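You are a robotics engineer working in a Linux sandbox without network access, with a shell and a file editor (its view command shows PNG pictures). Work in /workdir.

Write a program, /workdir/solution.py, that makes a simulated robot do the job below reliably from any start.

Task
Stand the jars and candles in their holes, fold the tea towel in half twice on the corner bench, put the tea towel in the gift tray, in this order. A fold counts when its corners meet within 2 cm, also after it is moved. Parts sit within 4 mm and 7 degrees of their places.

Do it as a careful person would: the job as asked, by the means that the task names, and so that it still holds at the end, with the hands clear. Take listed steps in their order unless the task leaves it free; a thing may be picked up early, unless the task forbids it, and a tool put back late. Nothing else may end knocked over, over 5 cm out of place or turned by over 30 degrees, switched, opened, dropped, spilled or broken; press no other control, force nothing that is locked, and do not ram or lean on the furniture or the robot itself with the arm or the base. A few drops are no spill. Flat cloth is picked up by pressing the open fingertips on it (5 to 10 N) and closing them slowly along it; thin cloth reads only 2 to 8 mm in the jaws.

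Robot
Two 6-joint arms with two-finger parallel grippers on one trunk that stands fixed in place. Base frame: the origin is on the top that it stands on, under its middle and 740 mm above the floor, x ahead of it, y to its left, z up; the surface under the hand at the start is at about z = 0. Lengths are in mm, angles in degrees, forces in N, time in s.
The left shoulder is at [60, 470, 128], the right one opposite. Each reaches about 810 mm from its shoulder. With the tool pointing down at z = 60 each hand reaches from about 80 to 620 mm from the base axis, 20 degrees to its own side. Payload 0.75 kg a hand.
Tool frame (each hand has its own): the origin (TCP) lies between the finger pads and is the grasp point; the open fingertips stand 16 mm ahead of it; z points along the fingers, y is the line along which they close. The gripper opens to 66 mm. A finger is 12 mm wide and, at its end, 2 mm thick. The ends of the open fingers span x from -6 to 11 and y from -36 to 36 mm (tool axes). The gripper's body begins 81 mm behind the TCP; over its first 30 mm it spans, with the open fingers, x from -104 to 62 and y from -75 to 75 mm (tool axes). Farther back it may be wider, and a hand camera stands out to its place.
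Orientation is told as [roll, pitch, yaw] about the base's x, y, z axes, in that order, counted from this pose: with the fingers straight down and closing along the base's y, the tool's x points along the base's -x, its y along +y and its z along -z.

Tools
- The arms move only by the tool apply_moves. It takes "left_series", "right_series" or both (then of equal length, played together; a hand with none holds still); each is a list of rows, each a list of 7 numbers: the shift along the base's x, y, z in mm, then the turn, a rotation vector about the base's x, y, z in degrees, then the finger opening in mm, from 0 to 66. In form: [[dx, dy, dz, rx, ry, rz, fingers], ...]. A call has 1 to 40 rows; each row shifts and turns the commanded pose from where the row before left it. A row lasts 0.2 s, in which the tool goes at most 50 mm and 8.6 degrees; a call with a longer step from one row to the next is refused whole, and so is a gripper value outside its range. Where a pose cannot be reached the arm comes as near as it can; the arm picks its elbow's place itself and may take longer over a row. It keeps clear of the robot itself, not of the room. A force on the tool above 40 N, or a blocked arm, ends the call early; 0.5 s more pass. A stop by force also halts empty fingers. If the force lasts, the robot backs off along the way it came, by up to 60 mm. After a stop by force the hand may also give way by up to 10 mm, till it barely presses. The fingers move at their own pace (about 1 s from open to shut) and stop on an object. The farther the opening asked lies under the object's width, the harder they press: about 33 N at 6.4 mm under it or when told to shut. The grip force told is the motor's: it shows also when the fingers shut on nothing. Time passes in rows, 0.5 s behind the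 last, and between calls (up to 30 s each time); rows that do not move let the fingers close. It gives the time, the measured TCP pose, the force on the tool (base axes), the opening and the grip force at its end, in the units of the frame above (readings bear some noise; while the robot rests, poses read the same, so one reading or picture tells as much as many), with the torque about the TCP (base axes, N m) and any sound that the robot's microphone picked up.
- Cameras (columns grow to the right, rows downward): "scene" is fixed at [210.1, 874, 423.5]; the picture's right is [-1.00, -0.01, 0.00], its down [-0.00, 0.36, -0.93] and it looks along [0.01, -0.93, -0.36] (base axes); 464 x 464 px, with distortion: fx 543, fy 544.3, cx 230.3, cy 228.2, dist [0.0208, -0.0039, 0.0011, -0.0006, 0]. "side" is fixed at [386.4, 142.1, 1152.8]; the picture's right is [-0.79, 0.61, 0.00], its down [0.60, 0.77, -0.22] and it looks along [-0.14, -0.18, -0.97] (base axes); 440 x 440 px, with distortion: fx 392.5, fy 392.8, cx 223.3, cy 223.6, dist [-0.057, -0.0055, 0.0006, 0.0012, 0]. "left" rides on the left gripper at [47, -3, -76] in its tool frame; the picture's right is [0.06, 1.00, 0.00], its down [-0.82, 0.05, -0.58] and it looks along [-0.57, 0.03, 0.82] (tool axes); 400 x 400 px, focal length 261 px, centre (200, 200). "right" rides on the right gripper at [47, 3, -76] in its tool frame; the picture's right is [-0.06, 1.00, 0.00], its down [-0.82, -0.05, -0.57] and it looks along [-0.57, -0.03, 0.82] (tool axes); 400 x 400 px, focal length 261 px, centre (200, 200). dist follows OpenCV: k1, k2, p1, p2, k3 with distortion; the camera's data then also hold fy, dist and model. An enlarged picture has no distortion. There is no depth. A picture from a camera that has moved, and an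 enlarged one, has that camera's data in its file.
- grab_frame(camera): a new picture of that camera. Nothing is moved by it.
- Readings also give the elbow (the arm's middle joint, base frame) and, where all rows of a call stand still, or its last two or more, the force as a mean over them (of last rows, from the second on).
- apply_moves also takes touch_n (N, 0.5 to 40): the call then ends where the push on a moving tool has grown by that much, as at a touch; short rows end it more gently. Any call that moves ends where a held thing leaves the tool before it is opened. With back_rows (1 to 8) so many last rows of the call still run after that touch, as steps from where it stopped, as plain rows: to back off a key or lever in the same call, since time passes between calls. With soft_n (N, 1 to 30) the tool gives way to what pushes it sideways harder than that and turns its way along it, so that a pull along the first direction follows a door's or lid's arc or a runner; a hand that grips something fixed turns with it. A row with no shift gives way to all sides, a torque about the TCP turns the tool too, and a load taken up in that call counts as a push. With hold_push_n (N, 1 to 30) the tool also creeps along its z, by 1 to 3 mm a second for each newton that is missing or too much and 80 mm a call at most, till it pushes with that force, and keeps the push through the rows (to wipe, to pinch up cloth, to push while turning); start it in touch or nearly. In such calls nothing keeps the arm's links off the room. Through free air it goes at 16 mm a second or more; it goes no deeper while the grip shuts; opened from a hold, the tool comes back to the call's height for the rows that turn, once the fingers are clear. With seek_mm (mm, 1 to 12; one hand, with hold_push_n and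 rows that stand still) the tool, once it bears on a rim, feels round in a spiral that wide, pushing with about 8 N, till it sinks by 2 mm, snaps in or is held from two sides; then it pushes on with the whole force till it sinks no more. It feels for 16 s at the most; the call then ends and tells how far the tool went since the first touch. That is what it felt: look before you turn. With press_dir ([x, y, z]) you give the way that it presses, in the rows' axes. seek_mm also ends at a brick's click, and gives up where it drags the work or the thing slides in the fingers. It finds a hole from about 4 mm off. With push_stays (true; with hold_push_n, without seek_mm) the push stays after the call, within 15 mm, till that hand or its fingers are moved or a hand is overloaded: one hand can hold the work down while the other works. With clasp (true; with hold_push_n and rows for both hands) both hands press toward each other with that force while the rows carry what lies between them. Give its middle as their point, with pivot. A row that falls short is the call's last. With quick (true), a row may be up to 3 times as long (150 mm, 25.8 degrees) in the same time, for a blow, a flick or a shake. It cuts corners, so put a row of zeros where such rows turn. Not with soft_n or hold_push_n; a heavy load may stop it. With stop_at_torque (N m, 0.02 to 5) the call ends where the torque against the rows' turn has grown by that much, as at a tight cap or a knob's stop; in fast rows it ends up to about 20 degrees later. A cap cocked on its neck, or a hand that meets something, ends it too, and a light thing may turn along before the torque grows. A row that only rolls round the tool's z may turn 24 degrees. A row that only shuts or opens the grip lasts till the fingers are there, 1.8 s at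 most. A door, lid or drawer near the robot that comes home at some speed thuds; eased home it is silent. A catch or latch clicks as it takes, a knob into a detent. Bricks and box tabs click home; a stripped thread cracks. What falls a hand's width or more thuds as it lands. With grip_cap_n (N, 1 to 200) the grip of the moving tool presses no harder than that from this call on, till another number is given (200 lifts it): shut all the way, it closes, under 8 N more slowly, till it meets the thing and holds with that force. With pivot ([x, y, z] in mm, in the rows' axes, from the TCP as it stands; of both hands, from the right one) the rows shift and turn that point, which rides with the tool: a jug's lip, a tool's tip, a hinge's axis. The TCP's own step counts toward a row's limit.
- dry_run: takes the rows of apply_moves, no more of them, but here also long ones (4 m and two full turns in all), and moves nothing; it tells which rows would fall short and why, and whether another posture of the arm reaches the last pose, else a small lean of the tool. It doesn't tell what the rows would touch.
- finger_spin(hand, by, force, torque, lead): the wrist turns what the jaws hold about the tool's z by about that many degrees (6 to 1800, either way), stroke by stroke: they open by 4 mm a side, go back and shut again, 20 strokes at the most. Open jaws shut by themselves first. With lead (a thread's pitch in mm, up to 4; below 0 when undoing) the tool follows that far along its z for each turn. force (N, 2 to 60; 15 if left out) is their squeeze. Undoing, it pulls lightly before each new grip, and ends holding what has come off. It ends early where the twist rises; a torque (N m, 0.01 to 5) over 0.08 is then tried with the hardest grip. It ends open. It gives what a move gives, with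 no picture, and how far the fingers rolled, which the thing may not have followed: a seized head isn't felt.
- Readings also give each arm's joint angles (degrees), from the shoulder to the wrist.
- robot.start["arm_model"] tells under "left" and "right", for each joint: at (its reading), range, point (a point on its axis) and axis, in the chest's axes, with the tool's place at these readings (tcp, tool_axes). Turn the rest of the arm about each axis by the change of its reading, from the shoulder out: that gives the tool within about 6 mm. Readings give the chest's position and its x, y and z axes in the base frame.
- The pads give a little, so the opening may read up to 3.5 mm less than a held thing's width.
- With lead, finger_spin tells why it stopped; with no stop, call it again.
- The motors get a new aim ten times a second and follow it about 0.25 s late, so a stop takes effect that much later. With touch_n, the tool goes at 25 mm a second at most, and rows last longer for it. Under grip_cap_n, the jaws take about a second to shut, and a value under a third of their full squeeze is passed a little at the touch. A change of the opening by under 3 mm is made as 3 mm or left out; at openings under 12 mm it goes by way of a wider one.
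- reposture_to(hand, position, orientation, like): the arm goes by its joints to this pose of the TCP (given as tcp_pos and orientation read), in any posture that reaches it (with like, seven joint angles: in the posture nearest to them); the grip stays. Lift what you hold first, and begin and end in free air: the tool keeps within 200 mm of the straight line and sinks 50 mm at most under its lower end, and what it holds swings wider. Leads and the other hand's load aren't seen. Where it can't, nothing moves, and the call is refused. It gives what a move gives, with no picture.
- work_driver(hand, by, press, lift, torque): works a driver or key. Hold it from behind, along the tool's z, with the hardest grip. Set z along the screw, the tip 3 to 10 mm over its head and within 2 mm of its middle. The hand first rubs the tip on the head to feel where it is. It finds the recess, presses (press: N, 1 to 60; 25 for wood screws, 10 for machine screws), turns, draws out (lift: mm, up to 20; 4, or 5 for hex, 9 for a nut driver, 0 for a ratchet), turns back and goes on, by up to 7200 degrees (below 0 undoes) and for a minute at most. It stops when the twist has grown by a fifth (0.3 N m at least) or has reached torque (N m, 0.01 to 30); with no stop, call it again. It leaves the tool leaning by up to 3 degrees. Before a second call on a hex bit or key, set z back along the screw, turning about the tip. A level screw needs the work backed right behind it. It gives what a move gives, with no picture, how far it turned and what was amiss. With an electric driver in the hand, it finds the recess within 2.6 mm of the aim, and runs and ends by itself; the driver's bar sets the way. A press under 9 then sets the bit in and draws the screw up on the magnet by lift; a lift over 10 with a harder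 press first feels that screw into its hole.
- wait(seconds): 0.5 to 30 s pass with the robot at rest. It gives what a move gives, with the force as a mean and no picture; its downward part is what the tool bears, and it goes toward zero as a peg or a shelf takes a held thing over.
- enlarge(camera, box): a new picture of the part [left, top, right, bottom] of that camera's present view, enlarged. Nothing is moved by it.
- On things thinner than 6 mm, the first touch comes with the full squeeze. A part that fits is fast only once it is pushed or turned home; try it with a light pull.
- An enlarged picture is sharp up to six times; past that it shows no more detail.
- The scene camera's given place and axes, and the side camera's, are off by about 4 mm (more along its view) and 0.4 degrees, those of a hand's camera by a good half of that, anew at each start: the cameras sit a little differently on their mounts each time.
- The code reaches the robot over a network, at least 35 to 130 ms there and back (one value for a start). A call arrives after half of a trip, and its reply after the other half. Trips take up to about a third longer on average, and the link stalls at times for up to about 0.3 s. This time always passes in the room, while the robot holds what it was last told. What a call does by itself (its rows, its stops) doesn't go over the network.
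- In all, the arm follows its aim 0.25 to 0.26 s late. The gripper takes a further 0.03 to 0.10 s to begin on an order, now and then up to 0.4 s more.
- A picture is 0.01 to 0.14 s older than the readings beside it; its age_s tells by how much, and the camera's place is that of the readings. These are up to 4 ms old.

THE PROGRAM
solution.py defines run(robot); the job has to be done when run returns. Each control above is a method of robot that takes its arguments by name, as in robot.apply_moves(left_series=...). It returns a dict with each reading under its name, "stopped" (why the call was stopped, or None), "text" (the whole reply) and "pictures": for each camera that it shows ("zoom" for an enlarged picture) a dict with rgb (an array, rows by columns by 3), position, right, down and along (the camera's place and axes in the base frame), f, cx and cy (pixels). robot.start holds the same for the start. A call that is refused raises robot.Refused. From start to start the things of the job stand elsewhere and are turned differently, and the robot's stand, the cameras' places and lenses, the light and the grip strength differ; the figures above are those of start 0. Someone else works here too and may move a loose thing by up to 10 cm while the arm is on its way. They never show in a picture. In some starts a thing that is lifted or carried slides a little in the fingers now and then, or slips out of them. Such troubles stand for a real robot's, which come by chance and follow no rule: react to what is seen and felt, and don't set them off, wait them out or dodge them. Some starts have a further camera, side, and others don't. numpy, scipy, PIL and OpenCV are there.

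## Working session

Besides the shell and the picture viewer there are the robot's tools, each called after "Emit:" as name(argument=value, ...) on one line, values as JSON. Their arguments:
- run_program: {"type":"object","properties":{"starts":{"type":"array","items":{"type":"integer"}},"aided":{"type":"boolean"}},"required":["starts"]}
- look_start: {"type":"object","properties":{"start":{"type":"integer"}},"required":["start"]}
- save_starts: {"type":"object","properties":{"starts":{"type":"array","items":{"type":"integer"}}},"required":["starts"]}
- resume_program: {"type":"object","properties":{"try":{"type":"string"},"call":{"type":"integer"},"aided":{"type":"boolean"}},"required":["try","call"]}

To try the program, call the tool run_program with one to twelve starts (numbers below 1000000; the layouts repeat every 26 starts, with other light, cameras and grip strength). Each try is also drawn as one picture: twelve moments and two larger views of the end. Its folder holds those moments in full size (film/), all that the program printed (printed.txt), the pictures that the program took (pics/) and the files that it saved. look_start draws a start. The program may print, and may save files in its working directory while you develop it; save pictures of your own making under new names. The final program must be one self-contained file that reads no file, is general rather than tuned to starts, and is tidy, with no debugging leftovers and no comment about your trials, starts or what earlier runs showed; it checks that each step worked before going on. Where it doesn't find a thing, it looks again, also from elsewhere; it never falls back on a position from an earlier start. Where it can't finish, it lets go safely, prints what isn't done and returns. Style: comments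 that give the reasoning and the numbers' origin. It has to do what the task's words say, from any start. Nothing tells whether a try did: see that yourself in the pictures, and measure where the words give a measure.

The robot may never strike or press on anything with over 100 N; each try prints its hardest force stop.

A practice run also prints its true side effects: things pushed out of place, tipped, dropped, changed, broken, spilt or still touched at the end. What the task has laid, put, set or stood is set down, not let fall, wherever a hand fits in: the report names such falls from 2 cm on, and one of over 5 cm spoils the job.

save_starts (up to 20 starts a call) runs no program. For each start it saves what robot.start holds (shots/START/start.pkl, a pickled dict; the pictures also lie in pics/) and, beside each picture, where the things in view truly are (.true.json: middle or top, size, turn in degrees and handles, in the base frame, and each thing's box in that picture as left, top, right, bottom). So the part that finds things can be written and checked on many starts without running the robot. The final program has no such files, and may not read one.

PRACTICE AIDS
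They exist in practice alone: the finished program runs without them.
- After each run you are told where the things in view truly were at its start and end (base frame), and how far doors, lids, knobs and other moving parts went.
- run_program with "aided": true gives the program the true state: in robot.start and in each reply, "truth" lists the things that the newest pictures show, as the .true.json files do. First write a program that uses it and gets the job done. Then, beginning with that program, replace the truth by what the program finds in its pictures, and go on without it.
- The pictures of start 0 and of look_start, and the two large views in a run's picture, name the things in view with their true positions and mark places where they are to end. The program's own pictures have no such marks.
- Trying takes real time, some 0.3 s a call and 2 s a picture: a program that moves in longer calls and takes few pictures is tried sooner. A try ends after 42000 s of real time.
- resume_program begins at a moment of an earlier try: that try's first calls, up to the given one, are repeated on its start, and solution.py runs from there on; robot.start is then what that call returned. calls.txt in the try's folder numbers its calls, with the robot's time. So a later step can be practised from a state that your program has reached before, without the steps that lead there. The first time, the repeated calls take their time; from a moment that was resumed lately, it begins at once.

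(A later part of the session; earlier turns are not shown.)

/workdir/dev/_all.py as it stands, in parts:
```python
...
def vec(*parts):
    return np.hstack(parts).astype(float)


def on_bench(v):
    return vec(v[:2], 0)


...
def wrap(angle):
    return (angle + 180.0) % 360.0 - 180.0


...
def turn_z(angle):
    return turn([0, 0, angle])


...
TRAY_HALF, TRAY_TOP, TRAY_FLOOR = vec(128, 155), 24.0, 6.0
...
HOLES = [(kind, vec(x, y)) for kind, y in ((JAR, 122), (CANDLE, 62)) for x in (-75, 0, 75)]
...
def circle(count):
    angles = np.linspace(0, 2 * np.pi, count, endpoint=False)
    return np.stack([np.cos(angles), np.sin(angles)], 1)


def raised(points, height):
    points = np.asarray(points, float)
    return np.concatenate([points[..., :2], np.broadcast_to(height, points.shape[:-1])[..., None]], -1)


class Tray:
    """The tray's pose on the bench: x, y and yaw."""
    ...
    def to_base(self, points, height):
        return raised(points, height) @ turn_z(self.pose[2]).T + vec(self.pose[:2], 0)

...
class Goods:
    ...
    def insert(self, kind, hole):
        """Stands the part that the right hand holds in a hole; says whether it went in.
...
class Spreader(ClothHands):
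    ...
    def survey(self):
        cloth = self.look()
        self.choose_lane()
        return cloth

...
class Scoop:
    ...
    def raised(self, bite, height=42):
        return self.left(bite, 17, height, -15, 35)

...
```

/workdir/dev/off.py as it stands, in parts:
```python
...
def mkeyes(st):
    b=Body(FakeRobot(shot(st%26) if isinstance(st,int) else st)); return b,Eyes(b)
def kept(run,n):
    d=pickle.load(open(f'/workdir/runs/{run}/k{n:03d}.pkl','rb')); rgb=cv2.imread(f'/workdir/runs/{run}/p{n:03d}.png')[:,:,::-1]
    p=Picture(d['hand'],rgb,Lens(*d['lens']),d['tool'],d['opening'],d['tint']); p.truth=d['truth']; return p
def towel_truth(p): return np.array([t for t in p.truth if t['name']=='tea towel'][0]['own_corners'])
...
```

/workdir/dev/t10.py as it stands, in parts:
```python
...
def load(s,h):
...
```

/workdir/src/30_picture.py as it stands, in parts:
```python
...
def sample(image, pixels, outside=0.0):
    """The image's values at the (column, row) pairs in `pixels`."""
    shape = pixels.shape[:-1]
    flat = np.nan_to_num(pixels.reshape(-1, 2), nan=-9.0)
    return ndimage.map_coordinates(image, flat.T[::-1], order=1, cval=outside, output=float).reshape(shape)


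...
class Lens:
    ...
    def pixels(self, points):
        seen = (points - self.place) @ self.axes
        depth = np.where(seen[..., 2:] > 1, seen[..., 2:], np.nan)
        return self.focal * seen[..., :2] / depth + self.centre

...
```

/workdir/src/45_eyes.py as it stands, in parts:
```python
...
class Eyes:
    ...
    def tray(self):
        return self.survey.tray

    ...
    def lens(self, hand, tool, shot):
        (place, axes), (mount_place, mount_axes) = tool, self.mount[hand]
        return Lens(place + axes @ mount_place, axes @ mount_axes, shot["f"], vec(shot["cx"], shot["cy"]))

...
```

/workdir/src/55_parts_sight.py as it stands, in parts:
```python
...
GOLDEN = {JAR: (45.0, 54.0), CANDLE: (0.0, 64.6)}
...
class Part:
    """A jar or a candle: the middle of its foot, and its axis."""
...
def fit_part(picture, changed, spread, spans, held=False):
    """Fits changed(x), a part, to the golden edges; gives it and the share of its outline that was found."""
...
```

View /workdir/viz/a.png

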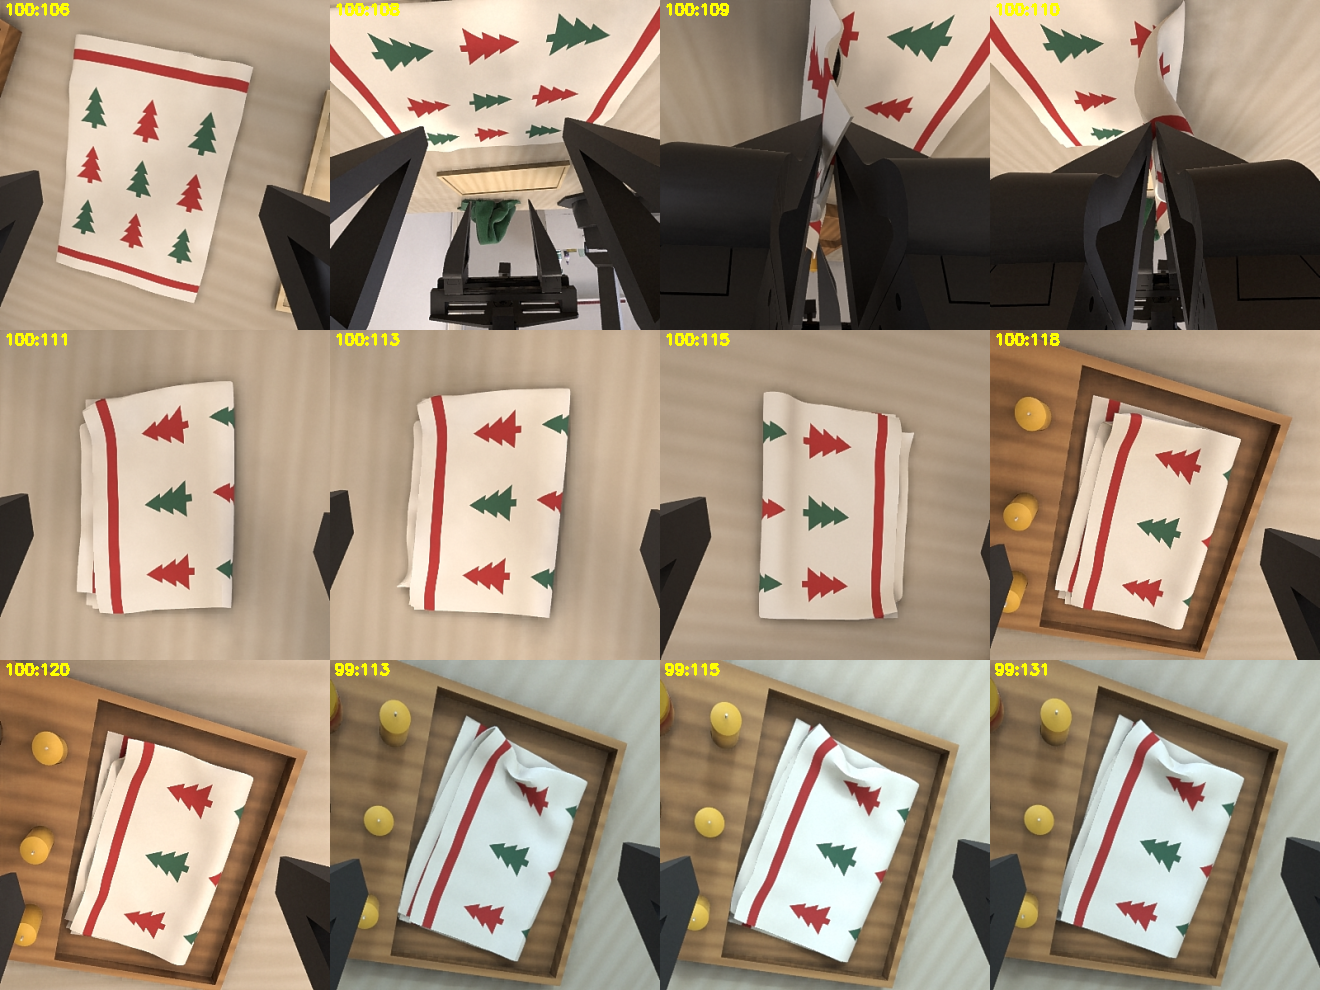

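```bash
cd /workdir; grep -n "BAY_" src/40_tray.py | head -4; cat > dev/t125.py <<'EOF'
# where the corner end lands in the bay
import sys,re,os; sys.path.insert(0,'/workdir/dev')
from off import *
for d in sorted(sum((glob.glob(f'/workdir/runs/{r}_start*') for r in sys.argv[1:]),[])):
    take=None
    for l in open(d+'/notes.txt'):
        if 'take_quarter Q' in l: take=l.split()[-1],l.split()[4]
        m=re.search(r'QUARTER \[(\d+)\].*\((-?\d+),(-?\d+),0\)\', (-?\d+)',l)
        if m and take:
            r=d.split('/')[-1]; p=kept(r,int(m.group(1)))
            if p.truth is None: continue
            tr=[t for t in p.truth if t['name']=='gift tray' and 'top' in t]
            if not tr: print(r,[(t['name'],list(t)) for t in p.truth][:3]); break
            mid=vec(tr[0]['top']); ang=tr[0]['turn'] if 'turn' in tr[0] else [v for k,v in tr[0].items() if 'turn' in k or 'yaw' in k][0]
            C=(towel_truth(p)-mid)@turn_z(ang); s=np.sign(C[0,0]); M=(vec(float(m.group(2)),float(m.group(3)),0)-mid)@turn_z(ang)
            print(r,take,'dir',s,'c0',(C[0,:2]*s).round(),'c3',(C[3,:2]*s).round(),'mid',(M[:2]*s).round(),'turn %.0f'%(wrap(2*(float(m.group(4))-90-ang))/2),'z',towel_truth(p)[:,2].round()); take=None
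EOF
python3 dev/t125.py 146 148 154 162; cat src/55_parts_sight.py | sed -n '/def stands_at/,/^def /p'; grep -n "pic " runs/162_start99/log.txt | tail -17 | cut -c1-70 | tr '\n' ';'
```

```text
8:BAY_MIDDLE, BAY_HALF = vec(0, -57), vec(120, 90)
72:        bay = box_distance(own - BAY_MIDDLE, BAY_HALF)
93:    inner = [box_sides(BAY_MIDDLE, BAY_HALF, 20)] + [(at + HOLE_RADIUS[kind] * ring, ring) for kind, at in HOLES]
146_start52 ('4.0', '26') dir 1.0 c0 [ 87. -71.] c3 [ 89. -65.] mid [-11.  -1.] turn 0 z [ 7. 10. 13. 14.]
146_start61 ('3.9', '26') dir -1.0 c0 [ 83. -81.] c3 [ 91. -71.] mid [-5. -1.] turn -4 z [ 7.  8. 12. 12.]
146_start62 ('3.1', '26') dir -1.0 c0 [ 74. -71.] c3 [ 80. -66.] mid [-11.   3.] turn -6 z [ 7.  9. 10. 12.]
146_start72 ('4.2', '26') dir -1.0 c0 [ 80. -69.] c3 [ 83. -64.] mid [-9.  6.] turn -5 z [ 7. 10. 11. 13.]
146_start73 ('4.0', '26') dir -1.0 c0 [ 80. -61.] c3 [ 80. -50.] mid [-18.   8.] turn -2 z [ 7. 10. 11. 12.]
146_start74 ('3.0', '44') dir -1.0 c0 [98. -1.] c3 [102. -76.] mid [22. -5.] turn -11 z [ 7. 17. 16.  8.]
146_start77 ('3.6', '26') dir 1.0 c0 [ 81. -72.] c3 [ 87. -67.] mid [-7. -4.] turn -3 z [ 7.  9. 11. 11.]
148_start79 ('3.6', '26') dir -1.0 c0 [ 92. -67.] c3 [ 96. -61.] mid [-2.  6.] turn -2 z [ 7.  9. 11. 11.]
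148_start80 ('3.1', '26') dir 1.0 c0 [ 74. -69.] c3 [ 80. -59.] mid [-14.   4.] turn -4 z [ 7. 10. 12. 12.]
148_start82 ('3.3', '26') dir -1.0 c0 [ 80. -81.] c3 [ 82. -63.] mid [-11.  -9.] turn -4 z [ 7. 11. 13. 11.]
148_start83 ('3.8', '26') dir -1.0 c0 [ 90. -76.] c3 [ 92. -68.] mid [-1. -8.] turn -1 z [ 7.  8. 12. 13.]
148_start84 ('3.1', '26') dir 1.0 c0 [ 94. -63.] c3 [ 93. -55.] mid [-4.  7.] turn 0 z [ 7. 11. 10. 12.]
148_start85 ('3.5', '26') dir 1.0 c0 [ 97. -66.] c3 [ 96. -63.] mid [ 1. -4.] turn 0 z [ 7.  9. 11. 12.]
148_start86 ('4.0', '26') dir 1.0 c0 [ 89. -71.] c3 [ 87. -65.] mid [-14.  -1.] turn -1 z [ 7. 10. 11. 11.]
154_start89 ('3.2', '26') dir -1.0 c0 [ 78. -73.] c3 [ 97. -53.] mid [-3.  2.] turn -3 z [ 7. 10. 12. 12.]
154_start90 ('3.2', '26') dir -1.0 c0 [ 89. -74.] c3 [ 96. -62.] mid [-2. -3.] turn 0 z [ 7. 10. 12. 12.]
154_start91 ('3.4', '26') dir 1.0 c0 [ 81. -70.] c3 [ 97. -49.] mid [-7.  7.] turn -5 z [ 7. 10. 13.  7.]
154_start92 ('3.5', '26') dir 1.0 c0 [ 94. -69.] c3 [ 96. -63.] mid [-4.  6.] turn -1 z [ 7. 10. 11. 11.]
154_start94 ('3.7', '26') dir 1.0 c0 [ 87. -67.] c3 [ 93. -62.] mid [-4. -4.] turn -2 z [ 7. 10. 10. 10.]
154_start95 ('4.3', '26') dir 1.0 c0 [ 79. -74.] c3 [ 85. -60.] mid [-8. -0.] turn -4 z [ 7.  9. 13.  9.]
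154_start96 ('4.0', '26') dir 1.0 c0 [ 72. -65.] c3 [ 84. -47.] mid [-11.  12.] turn -2 z [ 7. 10. 16. 12.]
162_start100 ('4.1', '26') dir -1.0 c0 [ 91. -76.] c3 [ 94. -63.] mid [ 3. -2.] turn -2 z [ 7.  9. 17. 10.]
162_start102 ('3.2', '26') dir 1.0 c0 [ 94. -65.] c3 [ 97. -54.] mid [0. 4.] turn -1 z [ 7. 10. 12. 11.]
162_start103 ('4.2', '26') dir 1.0 c0 [ 79. -68.] c3 [ 85. -56.] mid [-12.   1.] turn -3 z [ 7. 11. 12. 11.]
162_start104 ('3.8', '26') dir 1.0 c0 [ 77. -73.] c3 [ 85. -63.] mid [-18.  -1.] turn -1 z [ 7. 10. 12. 11.]
162_start105 ('3.8', '26') dir -1.0 c0 [ 86. -77.] c3 [ 92. -65.] mid [-3.  5.] turn -5 z [ 7. 10. 12. 12.]
162_start107 ('3.6', '26') dir 1.0 c0 [ 91. -67.] c3 [ 89. -65.] mid [-4.  3.] turn -3 z [ 7.  8. 10. 11.]
162_start109 ('3.2', '26') dir -1.0 c0 [ 85. -71.] c3 [ 98. -55.] mid [-3. -3.] turn 0 z [ 7. 10. 12. 11.]
162_start97 ('3.6', '26') dir -1.0 c0 [ 75. -70.] c3 [ 88. -57.] mid [-9.  4.] turn -5 z [ 7.  9. 10. 12.]
162_start98 ('3.3', '26') dir -1.0 c0 [ 97. -68.] c3 [103. -55.] mid [1. 0.] turn 2 z [ 7.  9. 11. 11.]
162_start99 ('3.2', '32') dir -1.0 c0 [ 83. -88.] c3 [ 85. -76.] mid [-1. -8.] turn -11 z [17. 18. 29. 16.]
def stands_at(picture, part):
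    """Whether the picture shows the part's golden top where it would be."""
    spots = part.at(GOLDEN[part.kind][1]) + raised(np.vstack([circle(12) * 0.7, circle(6) * 0.35]), 0) * part.radius
    if sample(picture.gold, picture.lens.pixels(spots)).mean() < 0.6:
        return False
    found, share = fit_part(picture, lambda x: Part(part.kind, part.foot + on_bench(x)), [6, 6], (7, 5, 3, 2))
    return share < 0.3 or norm(found.foot - part.foot) < 5
501:#495 pic 115 {'camera': 'right', 'box': [93, 13, 312, 232]} ;508:#502 pic 116 {'camera': 'right'} ;510:#504 pic 117 {'camera': 'right'} ;513:#507 pic 118 {'camera': 'left'} ;516:#510 pic 119 {'camera': 'left'} ;519:#513 pic 120 {'camera': 'left'} ;522:#516 pic 121 {'camera': 'left'} ;525:#519 pic 122 {'camera': 'left'} ;528:#522 pic 123 {'camera': 'left'} ;531:#525 pic 124 {'camera': 'right'} ;534:#528 pic 125 {'camera': 'right'} ;537:#531 pic 126 {'camera': 'right'} ;540:#534 pic 127 {'camera': 'right'} ;543:#537 pic 128 {'camera': 'right'} ;545:#539 pic 129 {'camera': 'right'} ;547:#541 pic 130 {'camera': 'right'} ;549:#543 pic 131 {'camera': 'right', 'box': [95, 15, 313, 233]} ;
```

```bash
cd /workdir; cat src/45_eyes.py | sed -n '/def track_tray/,$p'; cat src/50_survey.py; sed -n '1,140p' src/55_parts_sight.py; cat > dev/t126.py <<'EOF'
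import sys; sys.path.insert(0,'/workdir/dev')
from off import *
run='162_start99'
b,e=mkeyes(0)
e.mount,e.tint,e.survey.covariance,tp,terms=pickle.load(open(f'/workdir/runs/{run}/cal.pkl','rb'))[:5]
ims=[]
for n in (117,130):
    p=kept(run,n); tray=Tray(vec(325,-365,107)); im=cv2.resize(p.rgb[:,:,::-1].astype(np.uint8),None,fx=2,fy=2)
    for kind,at in HOLES:
        part=Part(kind,tray.to_base(at,TRAY_FLOOR))
        spots = part.at(GOLDEN[part.kind][1]) + raised(np.vstack([circle(12) * 0.7, circle(6) * 0.35]), 0) * part.radius
        found, share = fit_part(p, lambda x: Part(part.kind, part.foot + on_bench(x)), [6, 6], (7, 5, 3, 2))
        print(n,kind,'%.2f'%sample(p.gold, p.lens.pixels(spots)).mean(),'%.2f'%share,found.foot-part.foot)
        for q in p.lens.pixels(spots): cv2.circle(im,tuple((2*q).astype(int)),1,(255,0,0),-1)
    ims.append(im)
cv2.imwrite('/workdir/viz/a.png',cv2.resize(np.hstack(ims),None,fx=.75,fy=.75))
EOF
python3 dev/t126.py
```

```text
    def track_tray(self, picture, least=60):
        """Learns from a picture that shows the tray where it is expected; says whether it did."""
        spread = np.sqrt(np.diag(self.survey.doubt(picture)))
        fit = lambda start: fit_tray(picture, self.tray, 3 * spread + [1, 1, 1, 5, 5, 5], (12, 9, 6, 4, 2.5), start)
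        best = fit(np.zeros(6))
        if best[3] < 0.9:
            best = max(best, fit(self.aim_at_tray(picture, self.tray)), key=lambda result: result[2])
        change, information, count, share = best
        if count < least or share < 0.62 or self.survey.surprise(picture, change, information) > 40:
            return False
        self.survey.learn(picture, change, information)
        self.refresh(picture)
        return True

    @staticmethod
    def aim_at_tray(picture, tray):
        """The camera's turn that best lays the tray's outline over the wood in the picture."""
        own = Plan(-TRAY_HALF + 4, TRAY_HALF, 10.0).xy.reshape(-1, 2)
        points = tray.to_base(own, TRAY_TOP)
        rim, outward = box_sides(0, TRAY_HALF, 20)
        around = tray.to_base(rim + 14 * outward, TRAY_TOP / 2)
        wood = blur(1.0 * picture.wood - picture.bench, 1.5)

        def score(turned):
            lens = picture.lens.moved(vec(picture.lens.axes @ turned, 0, 0, 0))
            return sample(wood, lens.pixels(points)).sum() - 2 * sample(wood, lens.pixels(around)).sum()

        best = np.zeros(3)
        for step, count in ((2.0, 4), (0.7, 2)):
            steps = step * np.arange(-count, count + 1)
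            best = max((best + (a, b, c) for a in steps for b in steps for c in (-1.5 * step, 0, 1.5 * step)), key=score)
        return vec(picture.lens.axes @ best, 0, 0, 0)

    def find_tray(self, picture):
        """Looks for the tray anywhere in the picture; says whether it was found."""
        fits = []
        for pose in search_tray(picture):
            _, _, count, share = fit = fit_tray(picture, Tray(pose), [3, 3, 3, 25, 25, 12], (12, 9, 6, 4, 2.5))
            if count > 90 and share > 0.68:
                fits.append((count * share ** 2, pose, fit))
        if not fits:
            return False
        _, pose, (change, information, _, _) = max(fits, key=lambda entry: entry[0])
        self.survey.restart_tray(pose)
        self.survey.learn(picture, change, information)
        self.refresh(picture)
        return True


# ---------------------------------------------------------------- finding the tray and the arms' errors

# Places of the camera, and rolls of the wrist, from which each hand looks at the tray. They
# spread over the postures in which the hand will work.
SURVEY_VIEWS = {
    RIGHT: [((330, -330, 300), 80), ((250, -230, 260), 0), ((330, -200, 300), -80), ((240, -120, 300), -130)],
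    LEFT: [((300, 180, 330), -100), ((380, 60, 300), -50), ((270, 30, 220), 0), ((380, 60, 300), 60),
           ((280, 160, 300), 110)]}
OVERVIEWS = [((270, -330, 380), 0), ((250, -200, 380), 0), ((270, -450, 380), 0), ((330, -300, 330), -40)]


def view_pose(hand, eye, target, roll):
    """The reachable way of looking at `target` from near `eye` with the wrist nearest to `roll`."""
    for pull in (0, 0.15, 0.3, 0.5):
        nearer = eye + pull * vec((target - eye)[:2], 0)
        poses = [looking_at(hand, nearer, target, facing) for facing in range(0, 360, 10)]
        poses = [pose for pose in poses if joint_margin(hand, *pose) > 3]
        if poses:
            return min(poses, key=lambda pose: abs(joints(hand, *pose)[5] - roll))
    return None


def locate_tray(body, eyes):
    for place, yaw in OVERVIEWS:
        body.travel({RIGHT: (vec(place), tool_axes(yaw))}, opening=66)
        picture = eyes.look(RIGHT)
        if eyes.tint[RIGHT] is None:
            eyes.tint[RIGHT] = picture.tint
        if eyes.find_tray(picture):
            return
    raise Trouble("the gift tray is not to be seen")


def survey_arms(body, eyes):
    body.park([LEFT], opening=66)
    eyes.tint[LEFT] = eyes.look(LEFT).tint
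    locate_tray(body, eyes)
    for hand in (RIGHT, LEFT):
        for eye, roll in SURVEY_VIEWS[hand]:
            pose = view_pose(hand, vec(eye), vec(eyes.tray.pose[:2], TRAY_TOP), roll)
            if pose is not None:
                body.travel({hand: pose})
                eyes.track_tray(eyes.look_at_tray(hand))
        body.park([hand])


# ---------------------------------------------------------------- seeing jars and candles

PART_RADIUS = {JAR: 19.0, CANDLE: 11.0}
PART_HEIGHT = {JAR: 54.0, CANDLE: 70.0}
# The golden stretch of each part, measured in pictures: the jar's lid and the candle's wax.
GOLDEN = {JAR: (45.0, 54.0), CANDLE: (0.0, 64.6)}
GOLDEN_RADIUS = {JAR: 18.0, CANDLE: 10.9}


class Part:
    """A jar or a candle: the middle of its foot, and its axis."""

    def __init__(self, kind, foot, axis=UP):
        self.kind, self.foot, self.axis = kind, vec(foot), unit(axis)
        self.radius, self.height = PART_RADIUS[kind], PART_HEIGHT[kind]

    def at(self, height):
        return self.foot + height * self.axis

    @property
    def middle(self):
        return self.at(self.height / 2)

    @property
    def lying(self):
        return abs(self.axis[2]) < 0.5

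    def reversed(self):
        """The part with its golden stretch in the same place, the other way round."""
        return Part(self.kind, self.at(sum(GOLDEN[self.kind])), -self.axis)

    def outline(self, eye, count=16, whole=False):
        """Points of the golden stretch's outline as seen from `eye`, with the ways along it and inward.

        Seen from above, a lid's skirt mirrors the bench and may not show as gold: it is left out."""
        low, high = (self.at(height) for height in GOLDEN[self.kind])
        radius = GOLDEN_RADIUS[self.kind]
        aside = np.cross(self.axis, np.cross(eye - low, self.axis))
        near, across = unit(aside), np.cross(self.axis, unit(aside))
        graze = np.arccos(min(radius / max(norm(aside), 1e-6), 0.999))
        shares = np.linspace(-0.94, 0.94, count)
        points, along = [], []
        ends = [(low, -self.axis), (high, self.axis)]
        if self.kind == JAR and not whole and unit(eye - high) @ self.axis > 0.6:
            ends, shares = ends[1:], np.linspace(-0.97, 0.97, 2 * count)
        for middle, outward in ends:
            # Of an end whose face shows, the far rim is the outline; else it is the near rim.
            angles = np.pi + shares * (np.pi - graze) if (eye - middle) @ outward > 0 else shares * graze
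            spokes = np.outer(np.cos(angles), near) + np.outer(np.sin(angles), across)
            points.append(middle + radius * spokes)
            along.append(np.cross(self.axis, spokes))
        for side in (1, -1):
            spoke = np.cos(graze) * near + side * np.sin(graze) * across
            heights = np.linspace(0.9, 0.1, count // 2 if self.kind == CANDLE else 1)
            points.append(low + radius * spoke + np.outer(heights, high - low))
            along.append(np.tile(self.axis, (len(heights), 1)))
        points = np.vstack(points)
        inward = (low + high) / 2 - points
        return points, np.vstack(along), inward / np.linalg.norm(inward, axis=1, keepdims=True)

    def mask(self, picture):
        pixels = picture.lens.pixels(self.outline(picture.lens.place, whole=True)[0])
        mask = np.zeros(picture.free.shape, np.uint8)
        cv2.fillConvexPoly(mask, cv2.convexHull(np.round(np.nan_to_num(pixels)).astype(np.int32)), 1)
        return mask > 0


def fit_part(picture, changed, spread, spans, held=False):
    """Fits changed(x), a part, to the golden edges; gives it and the share of its outline that was found."""
    goldness, gold = picture.goldness, picture.gold
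    # The fingers may hide what lies beyond them, but not the outline of what is between them.
    clear = shrink(picture.free, 1) | held

    def outline(x):
        points, along, inward = changed(x).outline(picture.lens.place)
        return [picture.lens.pixels(points + step) for step in (0, 0.2 * along, 0.2 * inward)]

    def measure(pixels, normals, span):
        offsets, valid = find_edges(goldness, pixels, normals, span, 4)
        inside, outside = (pixels + (offsets + step)[:, None] * normals for step in (2.5, -2.5))
        return offsets, valid & (sample(gold, inside) > 0.5) & (sample(gold, outside) < 0.5) & (
            sample(clear, outside) > 0.9)

    x, _, on_edge = fit_edges(outline, measure, np.zeros(len(spread)), spread, spans)
    return changed(x), on_edge.mean()


def standing_parts(picture, level=3.0):
    """The parts in a picture that stand upright near that level: between bench and board, if not given.

    A part may stand wherever all of its golden stretch falls on gold. Lids go first, as a
    candle also fits within a lid's picture."""
    gold = picture.gold
    if gold.sum() < 30:
        return []
    spots = picture.lens.on_level(np.argwhere(gold)[:, ::-1], 60)
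    plan = Plan(np.clip(spots.min(0) - 30, (0, -700, 0), 700), np.clip(spots.max(0) + 30, (60, -640, 0), 760), 2.0)
    unexplained, found = gold.copy(), []
    for kind, heights in ((JAR, (47, 54)), (CANDLE, (17, 35, 51, 63))):
        inner = disc((GOLDEN_RADIUS[kind] - 0.5) / plan.step).astype(np.float32)

        def cover(mask):
            return np.mean([cv2.filter2D(plan.draw(picture.lens, mask, level + height), -1, inner / inner.sum())
                            for height in heights], axis=0)

        fits = cover(gold)
        while True:
            fresh = cover(unexplained)
            _, best, _, cell = cv2.minMaxLoc((fits + fresh) * (fits > 0.86) * (fresh > 0.4))
            if best == 0:
                break
            rough = vec(plan.place(cell), level)
            part, share = fit_part(picture, lambda x: Part(kind, rough + x), [6, 6, 3], (5, 4, 3, 2))
            fits[np.linalg.norm(plan.xy - rough[:2], axis=2) < PART_RADIUS[kind]] = 0
            if share > 0.42:
                found.append(part)
                unexplained &= ~grow(part.mask(picture), 2)
    return found


def lying_part(picture, gold, kind, near):
    """The best match for a part lying near that place, and how good it is: up to 1.

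    Gold has to fill the golden stretch and end round it; a jar has its jam below that."""
    low, high = GOLDEN[kind]
    radius = PART_RADIUS[kind]
    spots = lambda along, across: list(product(along, radius * vec(across)))
    length = np.linspace(low + 2, high - 2, 6)
    marks = [(gold, 1.0, spots(length, [-0.7, 0, 0.7])),
             (gold, -1.0, spots(length, [-1.3, 1.3]) + spots([low - 5, high + 5], [-0.7, -0.3, 0.3, 0.7]))]
    if kind == JAR:
        jam = blur(picture.jam, 1.5)
        marks = [(gold, 0.55, marks[0][2]), (gold, -0.5, marks[1][2]),
                 (jam, 0.6, spots([4, 12, 20, 38], [-0.8, -0.4, 0, 0.4, 0.8])), (jam, -0.3, spots([4, 20, 36], [-1.3, 1.3]))]
    best = vec(near[:2], 0)
    for step, turns in ((4, range(0, 360, 15)), (1, range(-12, 13, 3))):
        tries = best + np.array(list(product(step * np.arange(-4, 5), step * np.arange(-4, 5), turns)))
        middles, axes = raised(tries, near[2]), np.array([toward(angle) for angle in tries[:, 2]])
117 jar 1.00 1.00 [-0.14 -1.46  0.  ]
117 jar 1.00 0.85 [-0.99 -0.92  0.  ]
117 jar 0.94 0.53 [-2.03 -0.96  0.  ]
117 candle 0.78 0.50 [ 4.24 -3.08  0.  ]
117 candle 1.00 0.73 [0.1  0.18 0.  ]
117 candle 1.00 0.67 [-1.33  1.14  0.  ]
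130 jar 1.00 1.00 [-0.41 -1.01  0.  ]
130 jar 1.00 0.85 [-1.23 -0.27  0.  ]
130 jar 0.94 0.59 [-2.22  0.01  0.  ]
130 candle 0.94 0.52 [ 2.65 -2.46  0.  ]
130 candle 1.00 0.79 [0.06 0.95 0.  ]
130 candle 0.98 0.38 [-1.34  1.75  0.  ]
```

View /workdir/viz/a.png

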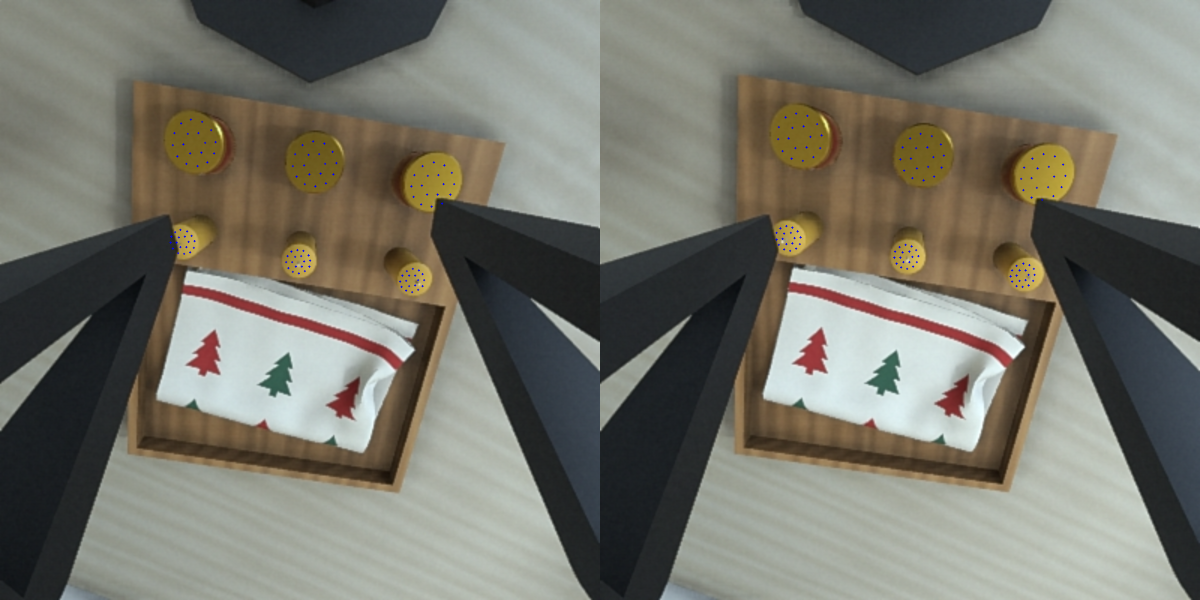

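```bash
cd /workdir; sed -n '1,78p' src/45_eyes.py; grep -n "roomiest_yaw\|stand_up" src/*.py exp/base.py
```

```text
# ---------------------------------------------------------------- the hand cameras

CAMERA_PLACE = {LEFT: vec(47, -3, -76), RIGHT: vec(47, 3, -76)}
# The middle of what the open fingers leave clear in a hand camera's picture, in tool axes.
CLEAR_VIEW = unit(vec(-0.38, 0, 0.92))


def looking_at(hand, eye, target, facing):
    """The tool pose with the camera at `eye` and `target` in clear view, its far side toward `facing`."""
    axes = tool_axes(facing)
    now, wanted = axes @ CLEAR_VIEW, unit(target - eye)
    axes = turn(unit(np.cross(now, wanted)) * np.degrees(np.arccos(np.clip(now @ wanted, -1, 1)))) @ axes
    return eye - axes @ CAMERA_PLACE[hand], axes


class Eyes:
    """Takes the hand cameras' pictures, and keeps the tray and the arms' errors up to date by them."""

    def __init__(self, body):
        self.body, self.robot = body, body.robot
        self.survey = Survey(body)
        self.mount, self.room, self.tint = {}, {}, dict.fromkeys(HANDS)
        for hand in HANDS:
            shot = self.robot.start["pictures"][hand]
            told = Rotation.from_matrix(np.array([shot["right"], shot["down"], shot["along"]]).T).as_matrix()
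            self.mount[hand] = [CAMERA_PLACE[hand].copy(), body.arm[hand].read_axes.T @ told]
            picture = self.picture(hand, shot)
            self.measure_mount(picture)
            clear = np.pad(~picture.fingers(66), 1)
            self.room[hand] = (ndimage.distance_transform_edt(clear) - ndimage.distance_transform_edt(~clear))[1:-1, 1:-1]

    @property
    def tray(self):
        return self.survey.tray

    def measure_mount(self, picture):
        offset, share = camera_offset(picture)
        if share > 0.7:
            self.mount[picture.hand][0] += offset
        return share > 0.7

    def lens(self, hand, tool, shot):
        (place, axes), (mount_place, mount_axes) = tool, self.mount[hand]
        return Lens(place + axes @ mount_place, axes @ mount_axes, shot["f"], vec(shot["cx"], shot["cy"]))

    def picture(self, hand, shot):
        arm = self.body.arm[hand]
        picture = Picture(hand, shot["rgb"], self.lens(hand, arm.pose, shot), arm.pose, arm.opening, self.tint[hand])
        picture.shot, picture.read_pose = shot, (arm.read_place, arm.read_axes)
        return picture

    def refresh(self, picture):
        picture.tool = self.body.arm[picture.hand].bias.true_pose(*picture.read_pose)
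        picture.lens = self.lens(picture.hand, picture.tool, picture.shot)

    def look(self, hand, points=None, margin=0.0):
        """A new picture; with `points`, enlarged to hold them and `margin` mm around them."""
        if points is not None:
            shot = self.robot.start["pictures"][hand]
            size = shot["rgb"].shape[0]
            lens = self.lens(hand, self.body.arm[hand].pose, shot)
            around = np.reshape(points, (-1, 1, 3)) + margin * raised(circle(8), 0)
            pixels = np.clip(np.nan_to_num(lens.pixels(around.reshape(-1, 3))), 0, size)
            low, high = pixels.min(0), pixels.max(0)
            side = int(np.clip((high - low).max(), size / 5, size))
            left, top = np.clip((low + high - side) / 2, 0, size - side).astype(int).tolist()
            if side < 0.9 * size:
                reply = self.robot.enlarge(camera=hand, box=[left, top, left + side, top + side])
                return self.picture(hand, reply["pictures"]["zoom"])
        return self.picture(hand, self.robot.grab_frame(camera=hand)["pictures"][hand])

    def room_in_view(self, hand, pose, points):
        """How many pixels the worst of `points` would lie clear of the open fingers and the picture's rim."""
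        lens = self.lens(hand, pose, self.robot.start["pictures"][hand])
        return sample(self.room[hand], lens.pixels(np.array(points)), -300.0).min()

src/60_parts.py:33:def roomiest_yaw(hand, place, opening, others):
src/60_parts.py:108:        axes = tool_axes(roomiest_yaw(hand, part.at(GRIP_HEIGHT[kind]), opening, others)[0])
src/60_parts.py:161:    def stand_up(self, part, others):
src/60_parts.py:297:            room = roomiest_yaw(hand_for(part.foot), raised(part.middle, 45), 2 * part.radius + 20,
src/60_parts.py:346:                tidy, done = False, self.stand_up(part, others)
exp/base.py:57:spy(Goods,'stand_up','wick_up','inspect')
```

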